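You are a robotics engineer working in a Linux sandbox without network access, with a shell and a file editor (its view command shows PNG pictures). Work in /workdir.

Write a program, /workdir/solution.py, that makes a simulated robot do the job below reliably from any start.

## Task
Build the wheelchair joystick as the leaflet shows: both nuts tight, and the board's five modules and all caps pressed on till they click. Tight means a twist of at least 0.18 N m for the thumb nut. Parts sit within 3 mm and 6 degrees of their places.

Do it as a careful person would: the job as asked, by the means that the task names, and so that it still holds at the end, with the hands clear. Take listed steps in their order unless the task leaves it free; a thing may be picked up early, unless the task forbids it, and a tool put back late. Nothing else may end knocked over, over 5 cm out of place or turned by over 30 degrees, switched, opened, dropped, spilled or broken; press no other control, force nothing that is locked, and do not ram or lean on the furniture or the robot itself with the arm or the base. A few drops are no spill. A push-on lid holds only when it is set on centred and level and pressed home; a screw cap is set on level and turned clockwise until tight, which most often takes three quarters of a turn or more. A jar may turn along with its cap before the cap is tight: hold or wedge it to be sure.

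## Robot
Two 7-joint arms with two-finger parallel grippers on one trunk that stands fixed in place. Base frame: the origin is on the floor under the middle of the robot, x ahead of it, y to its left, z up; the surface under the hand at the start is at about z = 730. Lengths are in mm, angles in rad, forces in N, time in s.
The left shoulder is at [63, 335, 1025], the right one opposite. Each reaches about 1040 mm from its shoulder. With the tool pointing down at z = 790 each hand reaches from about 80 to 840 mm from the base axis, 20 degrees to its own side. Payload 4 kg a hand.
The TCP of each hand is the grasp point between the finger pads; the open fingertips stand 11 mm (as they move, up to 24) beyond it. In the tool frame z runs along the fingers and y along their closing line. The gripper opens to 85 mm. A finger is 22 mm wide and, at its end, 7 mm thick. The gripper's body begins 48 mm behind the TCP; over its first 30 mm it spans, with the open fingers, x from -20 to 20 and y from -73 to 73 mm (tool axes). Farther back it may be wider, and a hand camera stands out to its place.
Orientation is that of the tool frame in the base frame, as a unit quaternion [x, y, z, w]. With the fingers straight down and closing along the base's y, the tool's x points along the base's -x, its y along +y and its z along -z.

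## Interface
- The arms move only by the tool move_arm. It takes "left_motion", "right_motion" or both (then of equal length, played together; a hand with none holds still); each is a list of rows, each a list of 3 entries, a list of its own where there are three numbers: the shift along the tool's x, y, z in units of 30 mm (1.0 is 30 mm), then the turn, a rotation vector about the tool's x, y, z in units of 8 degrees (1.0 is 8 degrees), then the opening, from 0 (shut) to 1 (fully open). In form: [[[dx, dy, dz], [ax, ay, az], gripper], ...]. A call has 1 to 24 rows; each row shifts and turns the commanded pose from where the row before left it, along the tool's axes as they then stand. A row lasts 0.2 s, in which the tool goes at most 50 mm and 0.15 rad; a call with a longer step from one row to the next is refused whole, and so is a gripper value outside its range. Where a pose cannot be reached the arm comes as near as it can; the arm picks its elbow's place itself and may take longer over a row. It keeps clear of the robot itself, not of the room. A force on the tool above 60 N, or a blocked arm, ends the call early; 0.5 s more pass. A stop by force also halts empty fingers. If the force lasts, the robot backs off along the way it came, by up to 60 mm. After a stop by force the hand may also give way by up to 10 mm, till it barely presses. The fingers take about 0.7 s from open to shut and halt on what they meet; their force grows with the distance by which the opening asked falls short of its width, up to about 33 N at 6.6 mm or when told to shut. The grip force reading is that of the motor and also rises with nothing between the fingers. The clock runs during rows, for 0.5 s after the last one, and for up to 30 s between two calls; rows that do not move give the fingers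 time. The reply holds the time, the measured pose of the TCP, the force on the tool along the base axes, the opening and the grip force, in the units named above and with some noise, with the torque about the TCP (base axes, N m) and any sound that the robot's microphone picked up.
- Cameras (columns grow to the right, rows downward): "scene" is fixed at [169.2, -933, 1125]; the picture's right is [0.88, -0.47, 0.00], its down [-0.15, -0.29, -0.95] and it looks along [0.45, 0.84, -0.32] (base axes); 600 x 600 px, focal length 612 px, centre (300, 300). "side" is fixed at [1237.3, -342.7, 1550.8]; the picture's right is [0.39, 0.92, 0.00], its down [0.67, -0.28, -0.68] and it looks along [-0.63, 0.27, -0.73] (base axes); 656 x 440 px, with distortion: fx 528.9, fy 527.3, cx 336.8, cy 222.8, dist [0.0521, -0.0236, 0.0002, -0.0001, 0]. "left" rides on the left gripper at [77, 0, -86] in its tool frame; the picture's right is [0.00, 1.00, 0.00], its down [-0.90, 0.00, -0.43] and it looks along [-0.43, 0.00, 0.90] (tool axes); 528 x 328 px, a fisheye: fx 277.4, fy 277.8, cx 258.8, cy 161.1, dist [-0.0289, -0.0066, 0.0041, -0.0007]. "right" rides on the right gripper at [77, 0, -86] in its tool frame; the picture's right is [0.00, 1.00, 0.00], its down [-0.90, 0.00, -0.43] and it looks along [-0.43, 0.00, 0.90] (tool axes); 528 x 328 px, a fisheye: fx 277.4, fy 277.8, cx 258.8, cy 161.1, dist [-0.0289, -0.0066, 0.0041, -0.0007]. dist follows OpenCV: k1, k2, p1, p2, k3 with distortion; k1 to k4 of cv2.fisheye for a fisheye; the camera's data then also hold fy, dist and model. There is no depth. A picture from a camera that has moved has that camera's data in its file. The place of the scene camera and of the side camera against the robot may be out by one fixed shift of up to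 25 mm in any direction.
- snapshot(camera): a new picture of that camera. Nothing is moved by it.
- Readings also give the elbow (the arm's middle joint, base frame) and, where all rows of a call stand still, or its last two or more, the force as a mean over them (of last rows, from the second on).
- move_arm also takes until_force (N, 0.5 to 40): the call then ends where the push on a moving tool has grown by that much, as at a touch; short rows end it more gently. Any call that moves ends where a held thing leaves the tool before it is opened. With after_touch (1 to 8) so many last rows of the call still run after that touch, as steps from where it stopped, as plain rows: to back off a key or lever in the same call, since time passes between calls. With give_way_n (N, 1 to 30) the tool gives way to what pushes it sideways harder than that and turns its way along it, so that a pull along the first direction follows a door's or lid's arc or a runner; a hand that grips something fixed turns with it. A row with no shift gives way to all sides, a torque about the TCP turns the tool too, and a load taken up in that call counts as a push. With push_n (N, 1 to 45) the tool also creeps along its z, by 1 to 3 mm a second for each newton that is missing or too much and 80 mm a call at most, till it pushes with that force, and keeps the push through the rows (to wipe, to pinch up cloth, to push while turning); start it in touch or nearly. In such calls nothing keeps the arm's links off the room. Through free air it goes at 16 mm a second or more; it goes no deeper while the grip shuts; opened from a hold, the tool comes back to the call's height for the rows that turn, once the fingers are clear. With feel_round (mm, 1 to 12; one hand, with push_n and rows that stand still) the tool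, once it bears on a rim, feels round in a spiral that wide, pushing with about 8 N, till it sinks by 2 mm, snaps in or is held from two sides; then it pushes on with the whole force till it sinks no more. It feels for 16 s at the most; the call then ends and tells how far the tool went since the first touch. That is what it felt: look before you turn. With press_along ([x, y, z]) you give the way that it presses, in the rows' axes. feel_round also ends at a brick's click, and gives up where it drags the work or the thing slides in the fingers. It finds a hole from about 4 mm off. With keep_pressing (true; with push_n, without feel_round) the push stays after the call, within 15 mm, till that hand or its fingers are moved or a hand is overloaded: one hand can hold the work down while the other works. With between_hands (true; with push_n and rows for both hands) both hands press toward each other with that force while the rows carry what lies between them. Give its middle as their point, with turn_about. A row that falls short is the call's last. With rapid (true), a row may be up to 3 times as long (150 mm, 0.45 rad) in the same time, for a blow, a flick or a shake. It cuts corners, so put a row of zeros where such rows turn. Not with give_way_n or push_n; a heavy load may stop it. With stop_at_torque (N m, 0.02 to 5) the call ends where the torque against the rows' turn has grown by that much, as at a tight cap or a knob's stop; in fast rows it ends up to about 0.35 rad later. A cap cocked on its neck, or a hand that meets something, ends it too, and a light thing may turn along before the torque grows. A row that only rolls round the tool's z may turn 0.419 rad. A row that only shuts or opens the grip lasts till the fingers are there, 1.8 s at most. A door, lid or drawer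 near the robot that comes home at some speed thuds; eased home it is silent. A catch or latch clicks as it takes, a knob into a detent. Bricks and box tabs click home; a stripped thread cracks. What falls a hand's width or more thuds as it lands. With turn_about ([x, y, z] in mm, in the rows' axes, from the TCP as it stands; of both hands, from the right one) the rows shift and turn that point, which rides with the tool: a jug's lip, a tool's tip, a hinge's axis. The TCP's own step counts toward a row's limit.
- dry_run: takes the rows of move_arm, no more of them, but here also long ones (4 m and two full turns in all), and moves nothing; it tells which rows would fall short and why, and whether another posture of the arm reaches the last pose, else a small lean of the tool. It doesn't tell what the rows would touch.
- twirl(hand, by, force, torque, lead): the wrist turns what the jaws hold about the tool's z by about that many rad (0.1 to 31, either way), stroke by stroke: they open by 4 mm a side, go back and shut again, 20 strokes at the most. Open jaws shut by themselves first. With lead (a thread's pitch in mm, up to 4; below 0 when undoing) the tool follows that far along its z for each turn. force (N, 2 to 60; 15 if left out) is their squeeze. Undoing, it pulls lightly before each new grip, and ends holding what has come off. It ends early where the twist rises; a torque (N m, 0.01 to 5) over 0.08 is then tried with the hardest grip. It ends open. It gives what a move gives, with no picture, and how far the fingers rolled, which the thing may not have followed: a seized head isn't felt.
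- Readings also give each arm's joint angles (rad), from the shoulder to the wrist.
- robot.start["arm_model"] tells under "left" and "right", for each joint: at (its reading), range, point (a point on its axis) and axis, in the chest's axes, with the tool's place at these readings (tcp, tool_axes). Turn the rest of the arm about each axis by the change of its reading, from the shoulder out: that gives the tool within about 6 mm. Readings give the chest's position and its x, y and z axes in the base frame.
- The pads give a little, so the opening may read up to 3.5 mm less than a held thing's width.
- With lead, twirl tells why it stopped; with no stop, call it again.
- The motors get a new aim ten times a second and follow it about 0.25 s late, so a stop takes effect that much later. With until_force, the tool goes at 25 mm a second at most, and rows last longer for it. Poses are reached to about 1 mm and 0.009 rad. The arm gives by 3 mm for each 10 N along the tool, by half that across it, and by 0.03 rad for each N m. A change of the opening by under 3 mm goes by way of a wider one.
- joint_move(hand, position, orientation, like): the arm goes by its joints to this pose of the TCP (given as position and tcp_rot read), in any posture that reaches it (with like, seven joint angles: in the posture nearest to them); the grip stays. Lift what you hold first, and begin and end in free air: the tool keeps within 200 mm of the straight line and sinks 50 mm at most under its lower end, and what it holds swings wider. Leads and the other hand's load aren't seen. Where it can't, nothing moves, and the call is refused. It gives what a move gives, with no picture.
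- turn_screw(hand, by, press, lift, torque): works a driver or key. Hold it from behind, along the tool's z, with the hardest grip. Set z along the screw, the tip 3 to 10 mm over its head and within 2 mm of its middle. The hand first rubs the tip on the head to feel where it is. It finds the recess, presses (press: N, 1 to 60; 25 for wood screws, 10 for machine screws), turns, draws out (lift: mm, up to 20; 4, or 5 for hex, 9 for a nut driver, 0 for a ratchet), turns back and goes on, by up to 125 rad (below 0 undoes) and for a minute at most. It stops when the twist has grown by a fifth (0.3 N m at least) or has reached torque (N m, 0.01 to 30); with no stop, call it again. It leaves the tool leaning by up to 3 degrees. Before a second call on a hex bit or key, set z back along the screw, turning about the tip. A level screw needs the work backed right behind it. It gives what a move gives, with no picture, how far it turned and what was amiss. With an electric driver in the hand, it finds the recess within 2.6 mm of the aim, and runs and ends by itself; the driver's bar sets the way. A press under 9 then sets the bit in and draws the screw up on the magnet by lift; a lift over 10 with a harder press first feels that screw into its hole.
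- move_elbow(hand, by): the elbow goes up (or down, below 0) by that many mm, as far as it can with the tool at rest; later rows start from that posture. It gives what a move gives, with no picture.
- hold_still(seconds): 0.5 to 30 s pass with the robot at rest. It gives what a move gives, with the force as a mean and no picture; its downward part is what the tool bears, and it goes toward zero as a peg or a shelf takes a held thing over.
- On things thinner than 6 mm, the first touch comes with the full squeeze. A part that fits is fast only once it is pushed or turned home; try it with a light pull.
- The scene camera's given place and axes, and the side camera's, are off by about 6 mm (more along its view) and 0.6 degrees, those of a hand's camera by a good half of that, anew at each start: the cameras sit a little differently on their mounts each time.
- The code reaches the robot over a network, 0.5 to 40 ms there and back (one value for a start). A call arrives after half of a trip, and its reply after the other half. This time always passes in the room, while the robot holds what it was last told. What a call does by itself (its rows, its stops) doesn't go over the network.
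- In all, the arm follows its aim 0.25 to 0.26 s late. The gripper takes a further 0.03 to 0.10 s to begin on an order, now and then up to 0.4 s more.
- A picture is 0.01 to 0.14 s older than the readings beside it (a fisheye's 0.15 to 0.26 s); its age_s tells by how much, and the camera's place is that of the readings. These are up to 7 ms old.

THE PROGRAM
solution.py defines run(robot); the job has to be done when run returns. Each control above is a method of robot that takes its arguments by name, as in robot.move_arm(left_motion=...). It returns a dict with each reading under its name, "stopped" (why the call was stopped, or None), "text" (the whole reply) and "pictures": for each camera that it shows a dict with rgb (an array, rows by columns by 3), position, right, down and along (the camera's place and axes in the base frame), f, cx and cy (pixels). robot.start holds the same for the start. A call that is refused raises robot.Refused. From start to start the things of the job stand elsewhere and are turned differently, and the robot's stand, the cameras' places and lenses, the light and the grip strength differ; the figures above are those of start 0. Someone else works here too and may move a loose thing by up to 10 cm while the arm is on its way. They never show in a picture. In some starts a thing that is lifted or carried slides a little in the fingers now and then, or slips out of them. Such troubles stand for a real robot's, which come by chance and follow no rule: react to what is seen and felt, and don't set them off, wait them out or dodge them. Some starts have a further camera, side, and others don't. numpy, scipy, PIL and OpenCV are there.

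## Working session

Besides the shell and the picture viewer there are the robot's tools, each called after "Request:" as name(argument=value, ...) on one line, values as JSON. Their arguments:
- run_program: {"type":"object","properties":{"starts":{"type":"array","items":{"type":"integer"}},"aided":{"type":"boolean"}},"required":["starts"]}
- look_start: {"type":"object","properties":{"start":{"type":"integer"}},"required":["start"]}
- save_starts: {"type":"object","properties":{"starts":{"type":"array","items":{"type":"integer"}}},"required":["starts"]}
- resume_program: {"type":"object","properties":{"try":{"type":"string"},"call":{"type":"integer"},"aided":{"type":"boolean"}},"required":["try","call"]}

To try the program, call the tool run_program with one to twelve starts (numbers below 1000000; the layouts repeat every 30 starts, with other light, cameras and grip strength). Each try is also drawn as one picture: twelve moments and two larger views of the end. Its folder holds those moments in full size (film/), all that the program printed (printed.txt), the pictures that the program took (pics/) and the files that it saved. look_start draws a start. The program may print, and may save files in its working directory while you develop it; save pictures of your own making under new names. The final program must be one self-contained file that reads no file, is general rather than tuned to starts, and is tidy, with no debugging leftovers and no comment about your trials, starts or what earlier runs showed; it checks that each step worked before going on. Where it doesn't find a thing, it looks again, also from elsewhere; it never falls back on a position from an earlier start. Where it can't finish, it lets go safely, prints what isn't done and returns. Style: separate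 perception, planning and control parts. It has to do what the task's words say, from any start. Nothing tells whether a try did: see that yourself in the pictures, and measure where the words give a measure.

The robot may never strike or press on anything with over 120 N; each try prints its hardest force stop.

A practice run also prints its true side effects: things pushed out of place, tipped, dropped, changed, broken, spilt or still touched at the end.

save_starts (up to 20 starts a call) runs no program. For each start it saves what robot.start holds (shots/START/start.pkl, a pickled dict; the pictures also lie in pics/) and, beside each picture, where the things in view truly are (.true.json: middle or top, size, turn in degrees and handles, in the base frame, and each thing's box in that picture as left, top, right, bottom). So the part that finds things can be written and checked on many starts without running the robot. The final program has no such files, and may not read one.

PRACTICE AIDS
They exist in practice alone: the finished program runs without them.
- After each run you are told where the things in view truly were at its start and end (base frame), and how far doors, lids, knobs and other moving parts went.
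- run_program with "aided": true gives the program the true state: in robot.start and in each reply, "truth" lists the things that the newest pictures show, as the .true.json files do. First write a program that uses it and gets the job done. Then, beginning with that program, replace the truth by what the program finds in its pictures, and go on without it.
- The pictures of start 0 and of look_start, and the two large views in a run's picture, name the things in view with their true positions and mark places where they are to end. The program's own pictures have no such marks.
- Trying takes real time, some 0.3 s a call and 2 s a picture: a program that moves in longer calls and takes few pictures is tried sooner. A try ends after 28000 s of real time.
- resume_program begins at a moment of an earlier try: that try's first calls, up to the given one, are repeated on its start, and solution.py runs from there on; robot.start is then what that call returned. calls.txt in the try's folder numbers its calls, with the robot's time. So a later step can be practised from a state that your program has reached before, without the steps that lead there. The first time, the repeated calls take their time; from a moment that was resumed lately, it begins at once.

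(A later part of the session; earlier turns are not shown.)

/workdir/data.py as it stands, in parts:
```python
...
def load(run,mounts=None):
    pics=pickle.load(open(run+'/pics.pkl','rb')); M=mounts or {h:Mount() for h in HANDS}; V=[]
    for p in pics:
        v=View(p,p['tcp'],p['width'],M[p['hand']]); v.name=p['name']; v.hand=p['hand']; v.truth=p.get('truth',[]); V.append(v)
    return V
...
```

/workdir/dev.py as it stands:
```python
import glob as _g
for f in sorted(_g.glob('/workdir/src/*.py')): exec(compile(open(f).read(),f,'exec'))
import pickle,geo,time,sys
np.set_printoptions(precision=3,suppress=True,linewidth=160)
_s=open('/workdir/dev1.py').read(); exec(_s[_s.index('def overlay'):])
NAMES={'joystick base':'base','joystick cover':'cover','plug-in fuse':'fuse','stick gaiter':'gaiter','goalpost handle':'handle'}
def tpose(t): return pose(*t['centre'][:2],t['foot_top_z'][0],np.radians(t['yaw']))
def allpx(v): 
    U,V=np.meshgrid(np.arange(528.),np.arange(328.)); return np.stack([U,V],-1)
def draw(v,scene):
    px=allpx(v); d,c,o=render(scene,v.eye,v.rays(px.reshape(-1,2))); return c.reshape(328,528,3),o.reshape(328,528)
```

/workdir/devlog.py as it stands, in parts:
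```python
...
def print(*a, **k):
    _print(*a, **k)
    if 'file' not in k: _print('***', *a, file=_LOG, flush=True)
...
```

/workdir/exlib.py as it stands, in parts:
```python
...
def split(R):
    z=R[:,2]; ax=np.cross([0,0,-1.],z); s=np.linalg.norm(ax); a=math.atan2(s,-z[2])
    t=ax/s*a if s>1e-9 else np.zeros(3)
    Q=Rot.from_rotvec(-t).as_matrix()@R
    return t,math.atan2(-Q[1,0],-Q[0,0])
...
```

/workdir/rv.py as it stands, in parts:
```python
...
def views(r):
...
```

Request:
run_program(starts=[118,63,77,95], aided=true)

```text
start 118: the program ran to its end; ended at 1963 s after 477 calls; force stops 0; side effects: none; picture: runs/024_start118/film.png
truly, at the start (base frame, mm): joystick base middle [515.0, -60.0, 760.0], turned -90.0 degrees; stick unit middle [393.0, -226.0, 777.0], turned 21.0 degrees; centring cone middle [595.0, -150.0, 736.0], turned -89.0 degrees; stick gaiter middle [389.0, -348.0, 745.0], turned -66.0 degrees; gaiter ring middle [613.0, -294.0, 735.0], turned -44.0 degrees; goalpost handle middle [502.0, -342.0, 748.0], turned 19.0 degrees; circuit board middle [494.0, 210.0, 748.0], turned -108.0 degrees; joystick cover middle [639.0, 117.0, 752.0], turned -88.0 degrees; handle cap middle [320.0, -373.0, 739.0], turned 106.0 degrees; plug-in fuse middle [332.0, -172.0, 739.0], turned 38.0 degrees; radio module middle [394.0, 288.0, 740.0], turned -10.0 degrees; buzzer middle [394.0, -16.0, 738.0], turned 115.0 degrees; relay middle [616.0, 285.0, 739.0], turned -44.0 degrees; display middle [571.0, 117.0, 744.0], turned 140.0 degrees; thumb nut middle [613.0, -73.0, 737.0], turned -23.0 degrees; thumb nut middle [435.0, -506.0, 737.0], turned -122.0 degrees
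truly, at the end (base frame, mm): joystick base middle [503.0, -60.0, 760.0], turned -90.0 degrees; stick unit middle [503.0, -4.0, 787.0], turned 90.0 degrees; centring cone middle [504.0, -4.0, 768.0], turned -75.0 degrees; stick gaiter middle [389.0, -348.0, 745.0], turned -66.0 degrees; gaiter ring middle [613.0, -294.0, 735.0], turned -44.0 degrees; goalpost handle middle [502.0, -342.0, 748.0], turned 19.0 degrees; circuit board middle [449.0, -79.0, 734.0], turned -90.0 degrees; joystick cover middle [639.0, 117.0, 752.0], turned -88.0 degrees; handle cap middle [320.0, -373.0, 739.0], turned 106.0 degrees; plug-in fuse middle [332.0, -172.0, 739.0], turned 38.0 degrees; radio module middle [394.0, 288.0, 740.0], turned -10.0 degrees; buzzer middle [431.0, 101.0, 738.0], turned 175.0 degrees; relay middle [616.0, 285.0, 739.0], turned -44.0 degrees; display middle [571.0, 117.0, 744.0], turned 140.0 degrees; thumb nut middle [613.0, -73.0, 737.0], turned -23.0 degrees; thumb nut middle [435.0, -506.0, 737.0], turned -122.0 degrees
Fitted the stick unit.
Fitted the centring cone.
SHIFTED belief by 21
Setback: the base is not where it was.
Setback: the fingers did not shut on the base.
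Setback: the base has been moved.
Setback: the yellow cap shifted in the fingers.
Setback: no way was found to reach the circuit board.
Setback: no way was found to reach the circuit board.
Setback: no way was found to reach the circuit board.
Setback: no way was found to reach the circuit board.
Setback: no way was found to reach the circuit board.
Setback: no way was found to reach the circuit board.
Setback: no way was found to reach the circuit board.
Setback: no way was found to reach the circuit board.
Stopped: the circuit board was not found. Not fitted: circuit board, buzzer, fuse, radio module, display, relay, cover, first thumb nut, second thumb nut, blue cap, red cap, green cap, yellow cap, gaiter, gaiter ring, handle, handle cap.
time 1963 calls 477 pics 176 cpu 1615

start 63: the program ran to its end; ended at 1624 s after 754 calls; force stops 0; side effects: none; picture: runs/024_start63/film.png
truly, at the start (base frame, mm): joystick base middle [654.0, -46.0, 760.0], turned -92.0 degrees; stick unit middle [522.0, 3.0, 777.0], turned 4.0 degrees; centring cone middle [489.0, -67.0, 736.0], turned -153.0 degrees; stick gaiter middle [497.0, -234.0, 745.0], turned 173.0 degrees; gaiter ring middle [762.0, -70.0, 735.0], turned 56.0 degrees; goalpost handle middle [863.0, -379.0, 748.0], turned -172.0 degrees; circuit board middle [635.0, 256.0, 748.0], turned -103.0 degrees; joystick cover middle [824.0, 221.0, 752.0], turned -168.0 degrees; handle cap middle [507.0, -123.0, 739.0], turned -109.0 degrees; plug-in fuse middle [469.0, 154.0, 739.0], turned -142.0 degrees; radio module middle [647.0, 372.0, 740.0], turned 142.0 degrees; buzzer middle [504.0, 255.0, 738.0], turned -99.0 degrees; relay middle [635.0, 125.0, 739.0], turned -54.0 degrees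; display middle [554.0, 260.0, 744.0], turned -156.0 degrees; thumb nut middle [649.0, -219.0, 737.0], turned -174.0 degrees; thumb nut middle [784.0, -546.0, 737.0], turned 39.0 degrees
truly, at the end (base frame, mm): joystick base middle [654.0, -42.0, 760.0], turned -93.0 degrees; stick unit middle [657.0, 12.0, 787.0], turned -3.0 degrees; centring cone middle [657.0, 11.0, 768.0], turned -143.0 degrees; stick gaiter middle [657.0, 12.0, 793.0], turned 155.0 degrees; gaiter ring middle [657.0, 12.0, 786.0], turned 7.0 degrees; goalpost handle middle [657.0, 11.0, 829.0], turned 87.0 degrees; circuit board middle [652.0, -74.0, 752.0], turned -93.0 degrees; joystick cover middle [655.0, -42.0, 762.0], turned -93.0 degrees; handle cap middle [657.0, 12.0, 832.0], turned -98.0 degrees; plug-in fuse middle [650.0, -110.0, 761.0], turned -94.0 degrees; radio module middle [650.0, -125.0, 762.0], turned -93.0 degrees; buzzer middle [651.0, -89.0, 759.0], turned -147.0 degrees; relay middle [653.0, -64.0, 761.0], turned -93.0 degrees; display middle [654.0, -38.0, 765.0], turned 87.0 degrees; thumb nut middle [660.0, 59.0, 785.0], turned 102.0 degrees; thumb nut middle [648.0, -144.0, 785.0], turned 123.0 degrees
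Fitted the stick unit.
Fitted the centring cone.
Setback: the circuit board shifted in the fingers.
Setback: the circuit board slipped out of the fingers.
SHIFTED belief by 18
Fitted the circuit board.
Fitted the buzzer.
Fitted the fuse.
Fitted the radio module.
Setback: the display slipped out of the fingers.
Fitted the display.
Fitted the relay.
Setback: the cover has been moved.
SHIFTED belief by 14
Setback: the base is not where it was.
Fitted the cover.
Fitted the first thumb nut.
Fitted the second thumb nut.
Fitted the blue cap.
Fitted the red cap.
Setback: the fingers did not shut on the green cap.
Setback: the green cap has been moved.
Fitted the green cap.
Fitted the yellow cap.
Fitted the gaiter.
Fitted the gaiter ring.
SHIFTED belief by 16
Fitted the handle.
Fitted the handle cap.
The joystick is built.
time 1624 calls 754 pics 139 cpu 380

start 77: the program ran to its end; ended at 886 s after 359 calls; force stops 0; side effects: none; picture: runs/024_start77/film.png
truly, at the start (base frame, mm): joystick base middle [678.0, -178.0, 760.0], turned 9.0 degrees; stick unit middle [517.0, -66.0, 777.0], turned -88.0 degrees; centring cone middle [678.0, 306.0, 736.0], turned -55.0 degrees; stick gaiter middle [487.0, -273.0, 745.0], turned -26.0 degrees; gaiter ring middle [510.0, -466.0, 735.0], turned -33.0 degrees; goalpost handle middle [603.0, -541.0, 748.0], turned -44.0 degrees; circuit board middle [637.0, 153.0, 748.0], turned -98.0 degrees; joystick cover middle [751.0, 150.0, 752.0], turned -97.0 degrees; handle cap middle [773.0, -393.0, 739.0], turned 11.0 degrees; plug-in fuse middle [642.0, -89.0, 739.0], turned -5.0 degrees; radio module middle [627.0, 46.0, 740.0], turned -98.0 degrees; buzzer middle [482.0, 258.0, 738.0], turned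 -159.0 degrees; relay middle [549.0, 161.0, 739.0], turned -41.0 degrees; display middle [486.0, 136.0, 744.0], turned -116.0 degrees; thumb nut middle [538.0, -376.0, 737.0], turned -177.0 degrees; thumb nut middle [627.0, -356.0, 737.0], turned 16.0 degrees
truly, at the end (base frame, mm): joystick base middle [611.0, -180.0, 760.0], turned -21.0 degrees; stick unit middle [560.0, -160.0, 787.0], turned -111.0 degrees; centring cone middle [560.0, -160.0, 768.0], turned -107.0 degrees; stick gaiter middle [487.0, -273.0, 745.0], turned -26.0 degrees; gaiter ring middle [510.0, -466.0, 735.0], turned -33.0 degrees; goalpost handle middle [603.0, -541.0, 748.0], turned -44.0 degrees; circuit board middle [641.0, -191.0, 752.0], turned -21.0 degrees; joystick cover middle [694.0, -21.0, 751.0], turned 129.0 degrees; handle cap middle [773.0, -393.0, 739.0], turned 11.0 degrees; plug-in fuse middle [675.0, -204.0, 761.0], turned -22.0 degrees; radio module middle [689.0, -210.0, 762.0], turned -22.0 degrees; buzzer middle [655.0, -197.0, 759.0], turned 149.0 degrees; relay middle [632.0, -188.0, 761.0], turned -22.0 degrees; display middle [608.0, -178.0, 765.0], turned 159.0 degrees; thumb nut middle [538.0, -376.0, 737.0], turned -177.0 degrees; thumb nut middle [627.0, -356.0, 737.0], turned 16.0 degrees
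Fitted the stick unit.
Fitted the centring cone.
SHIFTED belief by 17
Fitted the circuit board.
Fitted the buzzer.
Fitted the fuse.
Fitted the radio module.
Fitted the display.
Fitted the relay.
SHIFTED belief by 20
Setback: the cover slipped out of the fingers.
The stick unit is off its seat.
The centring cone is off its seat.
The circuit board is off its seat.
Stopped: the stick unit was not found. Not fitted: stick unit, centring cone, circuit board, cover, first thumb nut, second thumb nut, blue cap, red cap, green cap, yellow cap, gaiter, gaiter ring, handle, handle cap.
time 886 calls 359 pics 97 cpu 681

start 95: the program ran to its end; ended at 1274 s after 611 calls; force stops 0; side effects: none; picture: runs/024_start95/film.png
truly, at the start (base frame, mm): joystick base middle [503.0, 45.0, 760.0], turned -109.0 degrees; stick unit middle [392.0, 36.0, 777.0], turned 30.0 degrees; centring cone middle [632.0, -2.0, 736.0], turned -41.0 degrees; stick gaiter middle [661.0, -302.0, 745.0], turned 9.0 degrees; gaiter ring middle [576.0, -166.0, 735.0], turned 100.0 degrees; goalpost handle middle [571.0, -361.0, 748.0], turned -112.0 degrees; circuit board middle [523.0, 250.0, 748.0], turned -102.0 degrees; joystick cover middle [694.0, 273.0, 752.0], turned -88.0 degrees; handle cap middle [376.0, -243.0, 739.0], turned -107.0 degrees; plug-in fuse middle [541.0, 492.0, 739.0], turned 177.0 degrees; radio module middle [735.0, 87.0, 740.0], turned -99.0 degrees; buzzer middle [789.0, 280.0, 738.0], turned -32.0 degrees; relay middle [520.0, 401.0, 739.0], turned -50.0 degrees; display middle [411.0, 342.0, 744.0], turned 21.0 degrees; thumb nut middle [553.0, -255.0, 737.0], turned -118.0 degrees; thumb nut middle [744.0, -76.0, 737.0], turned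 -78.0 degrees
truly, at the end (base frame, mm): joystick base middle [502.0, 46.0, 760.0], turned -110.0 degrees; stick unit middle [521.0, 99.0, 787.0], turned 70.0 degrees; centring cone middle [520.0, 99.0, 768.0], turned -46.0 degrees; stick gaiter middle [521.0, 99.0, 793.0], turned 19.0 degrees; gaiter ring middle [520.0, 98.0, 786.0], turned 94.0 degrees; goalpost handle middle [521.0, 99.0, 829.0], turned -110.0 degrees; circuit board middle [491.0, 17.0, 752.0], turned -110.0 degrees; joystick cover middle [502.0, 45.0, 762.0], turned -110.0 degrees; handle cap middle [521.0, 99.0, 832.0], turned -83.0 degrees; plug-in fuse middle [479.0, -17.0, 761.0], turned 70.0 degrees; radio module middle [474.0, -32.0, 762.0], turned -110.0 degrees; buzzer middle [486.0, 2.0, 759.0], turned 172.0 degrees; relay middle [495.0, 26.0, 761.0], turned -110.0 degrees; display middle [504.0, 50.0, 765.0], turned -110.0 degrees; thumb nut middle [467.0, -49.0, 785.0], turned -158.0 degrees; thumb nut middle [537.0, 142.0, 785.0], turned 39.0 degrees
Fitted the stick unit.
Fitted the centring cone.
SHIFTED belief by 18
Fitted the circuit board.
Fitted the buzzer.
Fitted the fuse.
Fitted the radio module.
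Fitted the display.
Fitted the relay.
SHIFTED belief by 13
Setback: the base is not where it was.
Fitted the cover.
Fitted the first thumb nut.
Fitted the second thumb nut.
Fitted the blue cap.
Fitted the red cap.
Fitted the green cap.
Fitted the yellow cap.
Fitted the gaiter.
Fitted the gaiter ring.
SHIFTED belief by 22
Fitted the handle.
Fitted the handle cap.
The joystick is built.
time 1274 calls 611 pics 108 cpu 252
```

```bash
cd /workdir; cat tmp/reg_survey.txt; sed -n '/SHIFTED/,/no way was found/p' runs/024_start118/log.txt | grep -v "travel.move\|withdraw.move" | cut -c1-190 | head -120
```

```text
018_60 cpu 57 ['radio module MISSING']
018_62 cpu 53 []
018_63 cpu 54 []
018_77 cpu 55 []
018_78 cpu 57 []
018_82 cpu 55 []
018_67 cpu 53 []
018_81 cpu 133 []
016_4 cpu 62 []
016_8 cpu 62 []
016_12 cpu 58 []
016_14 cpu 62 []
015_7 cpu 65 []
015_10 cpu 59 []
013_3 cpu 57 []
013_5 cpu 55 []
013_6 cpu 57 []
023_118 cpu 56 ['leaflet [ 718. -136.] vs [ 486. -163.]', 'radio module MISSING']
021_118 cpu 59 ['radio module MISSING']
021_91 cpu 61 []
021_161 cpu 64 ['leaflet [663. -66.] vs [914. 459.]', 'fuse 2 at [281. 177.]']
021_98 cpu 66 []
021_95 cpu 62 []
021_119 cpu 72 []
021_100 cpu 74 []
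021_102 cpu 65 []
021_104 cpu 80 []
021_114 cpu 91 []
021_115 cpu 67 []
021_116 cpu 73 []
Traceback (most recent call last):
  File "/workdir/t40.py", line 10, in <module>
    if math.dist(sc.leaflet.pose[:2,3],P['leaflet'][:2,3])>8: bad.append('leaflet %s vs %s'%(sc.leaflet.pose[:2,3].round(),P['leaflet'][:2,3].round()))
                                       ~~~~~~~~~~~~^^^^^^
TypeError: 'NoneType' object is not subscriptable
*** SHIFTED belief by 21
#80 t190 PIC 22 left _test_seat.seat.aim.look
   > locate base None moved   cpu 0.5
#82 t193 PIC 23 left seat.aim.seek.look_round.looks.look
   > search 
        base None  cpu 4.9
#84 t204 PIC 24 left seat.aim.seek.look_round.looks.look
   > search 
        base None  cpu 5.2
*** Setback: the base is not where it was.
#88 t235 l recover.set_down.advance r13 until_force=3 p[490.5 -60.4 777.2] y1.26 w46.0 F[-0.2 0.1 0.8] Tz0.02 STOP stopped in row 2 (left hand): the force on the tool changed by as much as w
#89 t237 l recover.set_down.let_go.set_opening r2  p[490.5 -60.5 777.2] y1.26 w60.2 F[-0.1 -0.1 0.3] Tz0.01  
#93 t241 PIC 25 left seek.look_round.looks.look
   > search 
        base None  cpu 4.7
#95 t252 PIC 26 left seek.look_round.looks.look
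   > search 
        base None  cpu 5.2
#98 t264 PIC 27 left seek.overview.look
#101 t269 PIC 28 right seek.overview.look
#103 t272 PIC 29 right seek.overview.look
#105 t275 PIC 30 right seek.overview.look
#107 t278 PIC 31 left seek.overview.look
#109 t280 PIC 32 left seek.overview.look
   > search 
        base [514.3 -59.9 730.0] yaw -89.3 lean 0.0 TRUE joystick base [515 -60] z730 yaw -90 tilt 0
        radio module None  cpu 13.2
#111 t299 PIC 33 left inspect.assembly_views.looks.look
#113 t303 PIC 34 left inspect.assembly_views.looks.look
#116 t311 PIC 35 left inspect.assembly_views.looks.look
   > on_its_seat stick unit True cpu 0.1
   > on_its_seat centring cone True cpu 0.1
   > plan_transfer circuit board left cost 2.8 open 74.0 ferry to [450 -240] cpu 7.6
#119 t326 PIC 36 left size_up.look
   > locate base [514.9 -60.4 730.0] yaw -90.5 lean 0.0 moved [0.1 -0.1] TRUE joystick base [515 -60] z730 yaw -90 tilt 0 cpu 0.4
   > review [] cpu 0.1
   > plan_transfer circuit board left cost 2.8 open 74.0 ferry to [450 -240] cpu 8.0
#121 t337 l pick.advance r2 until_force=4 p[518.1 -61.3 758.4] e[-0.2 -0.9 0.3] y1.56 w74.0 F[-0.4 -0.8 0.0] Tz0.02  
#122 t338 l pick.move r4  p[517.7 -60.4 756.1] e[-0.2 0.0 0.9] y1.56 w74.5 F[-1.0 -0.7 1.7] Tz0.01  
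#123 t338 PIC 37 left pick.look
   > still_there base True score 0.58 off [0.3 9.8] cpu 0.3
#124 t341 l pick.set_opening r2  p[524.0 -58.8 764.2] e[6.1 1.6 9.0] y1.56 w0.1 F[5.8 -0.2 7.8] Tz0.04 STOP stopped in row 2 (left hand): the held thing left the tool; the commanded pose is 
*** Setback: the fingers did not shut on the base.
#125 t342 l recover.set_opening r1  p[524.1 -59.2 764.8] e[6.2 1.2 9.6] y1.56 w7.6 F[-0.7 -0.3 1.6] Tz0.00  
   > plan_transfer circuit board left cost 2.8 open 74.0 ferry to [450 -240] cpu 7.6
#129 t353 PIC 38 left size_up.look
   > locate base None moved   cpu 0.4
   > search 
        circuit board [449.0 -79.1 730.0] yaw -91.5 lean 0.0 TRUE circuit board [449 -79] z730 yaw -90 tilt 0 cpu 4.9
   > review ['circuit board'] cpu 5.1
*** Setback: the base has been moved.
#130 t360 l recover.set_opening r1  p[524.8 -60.7 814.3] e[-0.9 -0.2 -0.3] y1.57 w82.9 F[0.0 0.3 0.0] Tz0.00  
#134 t365 PIC 39 left seek.look_round.looks.look
   > search 
        base None  cpu 4.6
#136 t375 PIC 40 left seek.look_round.looks.look
   > search 
        base None  cpu 5.9
#139 t388 PIC 41 left seek.overview.look
#141 t392 PIC 42 right seek.overview.look
#143 t395 PIC 43 right seek.overview.look
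#145 t398 PIC 44 right seek.overview.look
#147 t401 PIC 45 left seek.overview.look
#149 t404 PIC 46 left seek.overview.look
   > search 
        base [501.7 -58.9 730.0] yaw -89.3 lean 0.0 TRUE joystick base [503 -60] z730 yaw -90 tilt 0
        radio module None  cpu 13.6
   > plan_transfer circuit board left cost 3.2 open 22.8 ferry to [414 60] cpu 35.7
#152 t437 PIC 47 left size_up.look
   > locate green cap [445.7 -1.8 730.0] yaw -0.0 lean 0.0 moved [-0.2 -0.5] TRUE buzzer [394 -16] z730 yaw 115 tilt 0 cpu 0.3
   > review [] cpu 0.1
   > plan_transfer circuit board left cost 3.1 open 22.8 ferry to [414 60] cpu 30.2
#154 t470 l pick.advance r4 until_force=4 p[444.6 3.7 762.8] e[0.0 1.2 1.3] y1.83 w23.3 F[-1.2 0.1 -0.5] Tz-0.01  
#155 t471 l pick.move r4  p[444.9 2.1 759.5] e[0.1 0.3 0.8] y1.83 w23.3 F[0.0 -0.0 -0.2] Tz0.02  
#156 t471 PIC 48 left pick.look
   > still_there green cap True score 0.97 off [0.0 0.1] cpu 0.3
#157 t473 l pick.set_opening r2  p[444.9 2.1 759.6] e[0.1 0.3 0.9] y1.83 w17.9 F[0.1 0.1 0.2] Tz0.01  
#158 t474 l pick.move r2  p[444.8 1.5 780.9] e[-0.1 -0.6 -0.7] y1.83 w17.9 F[-0.3 0.7 -1.0] Tz-0.01  
#160 t482 l set_down.advance r13 until_force=3 p[413.8 60.2 759.6] e[0.1 0.2 8.9] y-0.01 w17.9 F[0.8 -0.8 0.6] Tz0.00 STOP stopped in row 12 (left hand): the force on the tool changed by as 
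#161 t483 l set_down.let_go.set_opening r2  p[413.8 60.2 759.6] e[0.1 0.2 8.9] y-0.01 w31.9 F[0.1 -0.3 0.1] Tz0.01  
   > plan_transfer circuit board left cost 0.0 open 34.0 ferry to [430 100] cpu 25.2
#165 t513 PIC 49 left size_up.look
   > locate buzzer [394.4 -15.3 730.0] yaw -0.0 lean 0.0 moved [-0.4 0.1] TRUE buzzer [394 -16] z730 yaw 115 tilt 0 cpu 0.4
   > review [] cpu 0.1
   > plan_transfer circuit board left cost 0.0 open 34.0 ferry to [430 100] cpu 24.7
#167 t541 l pick.advance r2 until_force=4 p[394.7 -16.4 766.5] e[0.3 -1.1 1.5] y0.00 w34.0 F[0.4 0.3 -0.4] Tz-0.02  
#168 t542 l pick.move r4  p[393.8 -15.9 763.6] e[-0.6 -0.6 1.6] y0.00 w34.0 F[-0.1 0.2 0.1] Tz-0.02  
#169 t542 PIC 50 left pick.look
   > still_there buzzer True score 0.96 off [-0.7 -0.3] cpu 0.4
#170 t544 l pick.set_opening r2  p[393.7 -15.9 762.4] e[-0.7 -0.6 0.4] y0.00 w19.9 F[0.2 -0.1 0.5] Tz-0.01  
#171 t545 l pick.move r2  p[394.0 -16.5 784.9] e[0.3 -0.6 0.5] y0.00 w19.9 F[0.5 0.3 0.0] Tz-0.02  
#173 t551 l set_down.advance r13 until_force=3 p[431.1 100.2 762.5] e[1.1 0.2 8.5] y1.05 w19.9 F[-0.1 -0.4 1.3] Tz-0.01 STOP stopped in row 12 (left hand): the force on the tool changed by a
#174 t552 l set_down.let_go.set_opening r2  p[431.1 100.2 762.5] e[1.1 0.2 8.5] y1.05 w34.4 F[0.1 -0.2 0.6] Tz0.03  
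   > plan_transfer circuit board left cost 0.0 open 31.8 ferry to [370 -200] cpu 27.1
#178 t585 PIC 51 left size_up.look
   > locate yellow cap [376.8 -66.1 730.0] yaw 0.0 lean 0.0 moved [-0.0 -0.1] TRUE circuit board [449 -79] z730 yaw -90 tilt 0 cpu 0.3
   > review [] cpu 0.1
   > plan_transfer circuit board left cost 0.0 open 31.8 ferry to [370 -200] cpu 26.9
#180 t615 l pick.advance r3 until_force=4 p[376.6 -66.9 759.3] e[-0.2 -0.8 -0.3] y-0.00 w31.7 F[0.0 0.4 0.7] Tz-0.03  
#181 t617 l pick.move r4  p[376.5 -67.0 756.6] e[-0.3 -0.9 -0.0] y0.01 w31.7 F[0.2 0.2 -0.0] Tz0.00  
#182 t617 PIC 52 left pick.look
   > still_there yellow cap True score 0.93 off [-0.4 0.2] cpu 0.5
#183 t618 l pick.set_opening r2  p[376.5 -67.0 756.7] e[-0.3 -0.9 0.1] y0.01 w17.8 F[-0.0 0.0 0.1] Tz-0.01  
#184 t620 l pick.move r3  p[376.2 -66.2 778.1] e[-0.3 0.8 -0.6] y0.01 w17.8 F[0.3 -0.6 0.0] Tz0.06  
*** Setback: the yellow cap shifted in the fingers.
#188 t631 l recover.set_down.advance r13 until_force=3 p[370.0 -199.1 753.6] e[-0.2 1.0 5.0] y2.63 w14.0 F[0.1 1.5 1.0] Tz0.01 STOP stopped in row 13 (left hand): the force on the tool chang
#189 t632 l recover.set_down.let_go.set_opening r2  p[370.0 -199.0 753.5] e[-0.2 1.1 4.9] y2.63 w31.7 F[-0.1 0.0 0.2] Tz0.01  
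   > plan_transfer circuit board none cpu 20.3
*** Setback: no way was found to reach the circuit board.
```

```bash
cd /workdir; sed -n '/SHIFTED belief by 20/,$p' runs/024_start77/log.txt | cut -c1-190 | head -50;  echo; sed -n '/SHIFTED belief by 13/,/Fitted/p' runs/024_start95/log.txt | cut -c1-190 | head -40
```

```text
*** SHIFTED belief by 20
#273 t541 r _test_seat.seat.aim.travel.move r24  p[608.7 -121.6 865.2] y-1.51 w0.1 F[0.3 0.2 3.7] Tz0.00 STOP stopped in row 10 (right hand): the held thing left the tool; the commanded pose
*** Setback: the cover slipped out of the fingers.
#274 t542 r recover.set_opening r1  p[607.0 -121.3 860.8] y-1.50 w7.8 F[0.0 -0.0 -0.0] Tz-0.01  
#275 t543 r recover.withdraw.move r5  p[608.2 -121.2 890.5] e[1.2 0.1 -0.3] y-1.50 w7.8 F[-0.1 0.0 0.0] Tz0.00  
#276 t544 r seek.look_round.looks.travel.move r2  p[608.3 -121.6 919.5] e[0.1 -0.4 -0.5] y-1.50 w7.8 F[0.0 -0.2 0.0] Tz0.01  
#277 t546 r seek.look_round.looks.travel.move r5  p[608.8 -121.1 920.4] e[0.1 0.5 0.4] y-1.57 w85.1 F[0.1 -0.0 0.2] Tz0.04  
#278 t546 PIC 58 right seek.look_round.looks.look
   > search 
        cover None  cpu 19.0
#279 t570 r seek.look_round.looks.travel.move r24  p[607.5 -121.1 921.3] e[-1.2 0.5 1.3] y2.10 w85.1 F[0.1 -0.1 -0.2] Tz-0.02  
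#280 t570 PIC 59 right seek.look_round.looks.look
   > search 
        cover [692.6 -14.4 773.2] yaw -56.3 lean 177.1 TRUE joystick cover [694 -21] z723 yaw 129 tilt 177 cpu 20.5
#281 t594 r inspect.assembly_views.looks.travel.move r8  p[545.9 -176.5 900.4] e[0.1 -1.1 0.4] y2.10 w85.1 F[0.1 -0.2 0.1] Tz0.02  
#282 t594 PIC 60 right inspect.assembly_views.looks.look
#283 t598 r inspect.assembly_views.looks.travel.move r20  p[545.1 -174.7 899.8] e[-0.7 0.7 -0.2] y-2.10 w85.1 F[-0.1 0.2 0.1] Tz-0.01  
#284 t598 PIC 61 right inspect.assembly_views.looks.look
#285 t602 r inspect.assembly_views.looks.travel.move r17  p[546.5 -175.1 900.0] e[0.7 0.3 0.0] y-0.52 w85.1 F[-0.0 0.0 0.0] Tz-0.02  
#286 t602 PIC 62 right inspect.assembly_views.looks.look
   > on_its_seat stick unit False cpu 0.2
   > on_its_seat centring cone False cpu 0.1
   > on_its_seat circuit board False cpu 0.4
*** The stick unit is off its seat.
*** The centring cone is off its seat.
*** The circuit board is off its seat.
#287 t607 r seek.look_round.looks.travel.move r9  p[546.3 -175.0 919.3] e[0.1 -0.2 -0.7] y-1.05 w85.1 F[-0.1 0.1 0.2] Tz0.01  
#288 t607 PIC 63 right seek.look_round.looks.look
   > search 
        stick unit None  cpu 1.8
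#289 t615 r seek.look_round.looks.travel.move r24  p[545.1 -175.1 919.1] e[-1.1 -0.3 -0.9] y2.62 w85.1 F[0.2 -0.0 0.1] Tz0.01  
#290 t615 PIC 64 right seek.look_round.looks.look
   > search 
        stick unit None  cpu 3.1
#291 t620 r seek.look_on_assembly.assembly_views.looks.travel.move r6  p[546.1 -174.5 899.8] e[-0.1 0.3 -0.2] y2.62 w85.1 F[0.1 0.1 -0.4] Tz-0.02  
#292 t620 PIC 65 right seek.look_on_assembly.assembly_views.looks.look
#293 t624 r seek.look_on_assembly.assembly_views.looks.travel.move r17  p[546.7 -174.2 900.6] e[0.5 0.6 0.6] y1.05 w85.1 F[-0.2 0.0 0.0] Tz0.00  
#294 t624 PIC 66 right seek.look_on_assembly.assembly_views.looks.look
#295 t630 r seek.look_on_assembly.assembly_views.looks.travel.move r24  p[547.0 -175.0 900.4] e[0.8 -0.2 0.4] y-2.11 w85.1 F[-0.3 1.0 -0.8] Tz0.02  
#296 t632 r seek.look_on_assembly.assembly_views.looks.travel.move r8  p[547.3 -173.9 901.0] e[1.1 0.9 1.0] y-1.57 w85.1 F[-0.0 -0.1 0.2] Tz0.04  
#297 t632 PIC 67 right seek.look_on_assembly.assembly_views.looks.look
   > on_its_seat stick unit False cpu 0.1
   > find_perched stick unit score 0.31 middle [432.7 -226.0 745.9] [406.8 -195.6 721.0] yaw 67.0 lean 58.0 TRUE [('[560 -160 787]', [740.0, 834.0], -111.0, 0)] cpu 207.7
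#298 t664 r seek.park.travel.move r12  p[400.3 -520.8 979.2] e[0.3 -0.8 -0.8] y-2.20 w85.1 F[-0.4 0.8 -0.1] Tz0.04  
#299 t667 r seek.overview.travel.move r10  p[538.1 -419.2 1062.9] e[-1.9 0.8 2.9] y-1.57 w85.1 F[0.2 0.1 0.0] Tz-0.02  
#300 t667 PIC 68 right seek.overview.look
#301 t668 l seek.overview.travel.move r1  p[395.5 520.3 983.0] e[-0.3 1.0 -0.4] y2.20 w34.4 F[0.7 -0.5 0.9] Tz0.01  
#302 t672 l seek.overview.travel.move r18  p[519.9 -40.7 1061.4] e[-0.1 -0.7 1.4] y1.58 w84.8 F[-0.3 -0.1 0.3] Tz0.04  
#303 t672 PIC 69 left seek.overview.look
#304 t675 l seek.overview.travel.move r11  p[582.1 189.2 1059.4] e[2.1 -0.8 -0.6] y1.57 w84.8 F[-0.1 0.2 0.1] Tz0.00  

*** SHIFTED belief by 13
#230 t451 l _test_seat.seat.aim.travel.move r24  p[382.2 102.5 871.7] e[0.0 1.3 -0.3] y-1.97 w60.3 F[-0.4 0.1 -0.6] Tz0.02  
#231 t452 l _test_seat.seat.aim.travel.move r1  p[382.2 102.4 871.8] e[0.0 1.2 -0.2] y-1.97 w60.3 F[-0.1 0.1 -1.2] Tz-0.01  
#232 t452 PIC 52 left _test_seat.seat.aim.look
   > locate base None moved   cpu 0.8
#233 t455 l aim.seek.look_round.looks.travel.move r8  p[351.5 131.7 921.0] e[-1.1 -0.9 1.0] y-2.09 w60.3 F[0.1 0.1 -1.2] Tz0.01  
#234 t455 PIC 53 left seat.aim.seek.look_round.looks.look
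   > search 
        base None  cpu 5.8
#235 t466 l aim.seek.look_round.looks.travel.move r24  p[353.4 132.7 921.5] e[0.8 0.1 1.5] y1.05 w60.3 F[0.1 -0.1 -0.9] Tz-0.01  
#236 t468 l aim.seek.look_round.looks.travel.move r4  p[353.6 133.2 921.0] e[1.0 0.6 1.0] y1.05 w60.3 F[0.1 0.1 -1.2] Tz-0.02  
#237 t468 PIC 54 left seat.aim.seek.look_round.looks.look
   > search 
        base None  cpu 7.3
*** Setback: the base is not where it was.
#238 t477 l recover.withdraw.move r4  p[354.5 132.8 935.9] e[0.9 -0.4 -0.1] y1.04 w60.3 F[-0.1 -0.0 -0.7] Tz0.00  
#239 t491 l recover.set_down.travel.move r24  p[508.8 278.3 897.0] y-2.17 w60.3 F[1.6 0.2 0.2] Tz-0.02  
#240 t495 l recover.set_down.travel.move r17  p[592.0 357.9 796.8] e[-1.8 0.0 0.1] y-0.50 w60.3 F[0.6 -0.2 -1.4] Tz-0.02  
#241 t498 l recover.set_down.advance r13 until_force=3 p[593.2 359.0 766.9] e[-0.6 1.1 8.2] y-0.49 w60.3 F[-1.2 -0.2 1.4] Tz0.06 STOP stopped in row 12 (left hand): the force on the tool cha
#242 t499 l recover.set_down.let_go.set_opening r2  p[593.4 358.9 766.9] e[-0.4 1.0 8.2] y-0.49 w74.4 F[-0.0 0.1 0.1] Tz0.02  
#243 t501 l recover.set_down.withdraw.move r6  p[592.8 357.6 826.5] e[-0.5 -1.3 -0.4] y-0.49 w74.4 F[0.0 0.1 0.6] Tz-0.01  
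#244 t502 l seek.look_round.looks.travel.move r2  p[593.3 359.0 864.7] e[0.5 1.4 -0.0] y-0.49 w74.4 F[0.4 0.1 0.4] Tz0.02  
#245 t505 l seek.look_round.looks.travel.move r13  p[501.6 45.6 920.6] e[-1.6 -0.1 0.6] y-1.57 w85.3 F[-0.0 -0.3 0.1] Tz-0.01  
#246 t505 PIC 55 left seek.look_round.looks.look
   > search 
        base [503.4 45.3 730.0] yaw -110.8 lean 0.0 TRUE joystick base [503 45] z730 yaw -109 tilt 0 cpu 6.1
#247 t514 l inspect.assembly_views.looks.travel.move r7  p[523.2 98.1 900.4] e[0.3 1.4 0.4] y-1.57 w85.3 F[-0.4 0.2 0.0] Tz-0.04  
#248 t514 PIC 56 left inspect.assembly_views.looks.look
#249 t518 l inspect.assembly_views.looks.travel.move r20  p[524.4 96.3 900.4] e[1.5 -0.4 0.4] y2.62 w85.3 F[-0.1 0.1 0.0] Tz0.01  
#250 t518 PIC 57 left inspect.assembly_views.looks.look
#251 t523 l inspect.assembly_views.looks.travel.move r21  p[521.9 96.2 900.5] e[-1.0 -0.5 0.5] y0.52 w85.3 F[0.0 -0.4 0.1] Tz-0.02  
#252 t523 PIC 58 left inspect.assembly_views.looks.look
   > on_its_seat stick unit True cpu 0.1
   > on_its_seat centring cone True cpu 0.1
   > on_its_seat circuit board True cpu 0.4
   > plan_transfer cover left cost 0.0 open 74.0  cpu 0.0
#253 t526 l size_up.travel.move r1  p[521.9 96.1 900.5] e[0.0 -0.1 0.0] y0.52 w85.3 F[-0.2 -0.3 0.1] Tz0.02  
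#254 t531 l size_up.travel.move r20  p[594.4 357.0 826.9] e[0.0 -0.6 1.0] y2.63 w74.6 F[0.1 0.2 -0.1] Tz-0.01  
#255 t531 PIC 59 left size_up.look
   > locate cover [589.3 361.4 730.0] yaw -28.5 lean 0.0 moved [-0.7 1.4] TRUE joystick cover [590 361] z730 yaw -28 tilt 0 cpu 0.4
```

```bash
cd /workdir; export OMP_NUM_THREADS=1 OPENBLAS_NUM_THREADS=1; python3 rv.py 024_118:22,23,24,38,39,40 024_95:52,53,54; python3 - <<'EOF'
import pickle,numpy as np,glob,re
exec(open('rv.py').read().split("if __name__")[0])
for r in sorted(glob.glob('runs/02[01]*')+glob.glob('runs/01[89]*')+glob.glob('runs/02[34]*')):
    f=open(r+'/views.pkl','rb')
    try:
        for i in range(9): p=pickle.load(f)
    except EOFError: continue
    T=p['belief']['leaflet']; n=int(r.split('start')[1])%30
    print((n,r[5:],None if T is None else T[:2,3].round().astype(int).tolist()),end=' ')
L=pickle.load(open('tmp/layouts30.pkl','rb'))
print({n:L[n]['leaflet'][:2,3].round().astype(int).tolist() for n in range(30) if L[n].get('leaflet') is not None})
EOF
```

```text
(0, '018_start60', [821, -119]) (2, '018_start62', [767, -145]) (3, '018_start63', [816, -89]) (7, '018_start67', [789, -86]) (17, '018_start77', [834, -44]) (18, '018_start78', [889, -62]) (21, '018_start81', [831, 50]) (22, '018_start82', [832, -2]) (0, '019_start60', [828, -171]) (2, '019_start62', [765, -140]) (4, '019_start64', [830, -18]) (6, '019_start66', [751, -100]) (9, '019_start69', [724, 6]) (13, '019_start73', [693, 30]) (15, '019_start75', [699, -134]) (16, '019_start76', [680, 44]) (19, '019_start79', [626, 54]) (20, '019_start80', [670, -20]) (23, '019_start83', [754, 68]) (27, '019_start87', [837, 35]) (1, '020_start301', [804, -187]) (4, '020_start304', [825, -19]) (5, '020_start305', [786, 5]) (8, '020_start308', [715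, 38]) (10, '020_start310', [795, 169]) (12, '020_start312', [713, -99]) (15, '020_start315', [702, -134]) (23, '020_start323', [752, 65]) (10, '021_start100', [802, 166]) (12, '021_start102', [714, -100]) (14, '021_start104', [685, -76]) (24, '021_start114', [814, -33]) (25, '021_start115', [783, -89]) (26, '021_start116', [704, 6]) (28, '021_start118', [718, -136]) (29, '021_start119', [780, -4]) (11, '021_start161', [914, 459]) (1, '021_start91', [805, -190]) (5, '021_start95', [781, 5]) (8, '021_start98', [711, 36]) (10, '023_start100', [802, 167]) (24, '023_start114', [814, -33]) (28, '023_start118', [486, -163]) (2, '023_start62', [765, -140]) (3, '023_start63', [818, -89]) (17, '023_start77', [834, -45]) (22, '023_start82', [831, -2]) (5, '023_start95', [781, 3]) (28, '024_start118', [717, -135]) (3, '024_start63', [818, -90]) (17, '024_start77', [834, -43]) (5, '024_start95', [781, 6]) {0: [823, -117], 1: [804, -185], 2: [758, -141], 3: [820, -84], 4: [829, -23], 5: [1300, 0], 6: [1300, 0], 7: [1300, 0], 8: [1300, 0], 9: [1300, 0], 10: [1300, 0], 11: [1300, 0], 12: [1300, 0], 13: [1300, 0], 14: [1300, 0], 15: [1300, 0], 16: [1300, 0], 17: [1300, 0], 18: [1300, 0], 19: [1300, 0], 20: [1300, 0], 21: [1300, 0], 22: [1300, 0], 23: [1300, 0], 24: [1300, 0], 25: [1300, 0], 26: [1300, 0], 27: [1300, 0], 28: [1300, 0], 29: [1300, 0]}
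```

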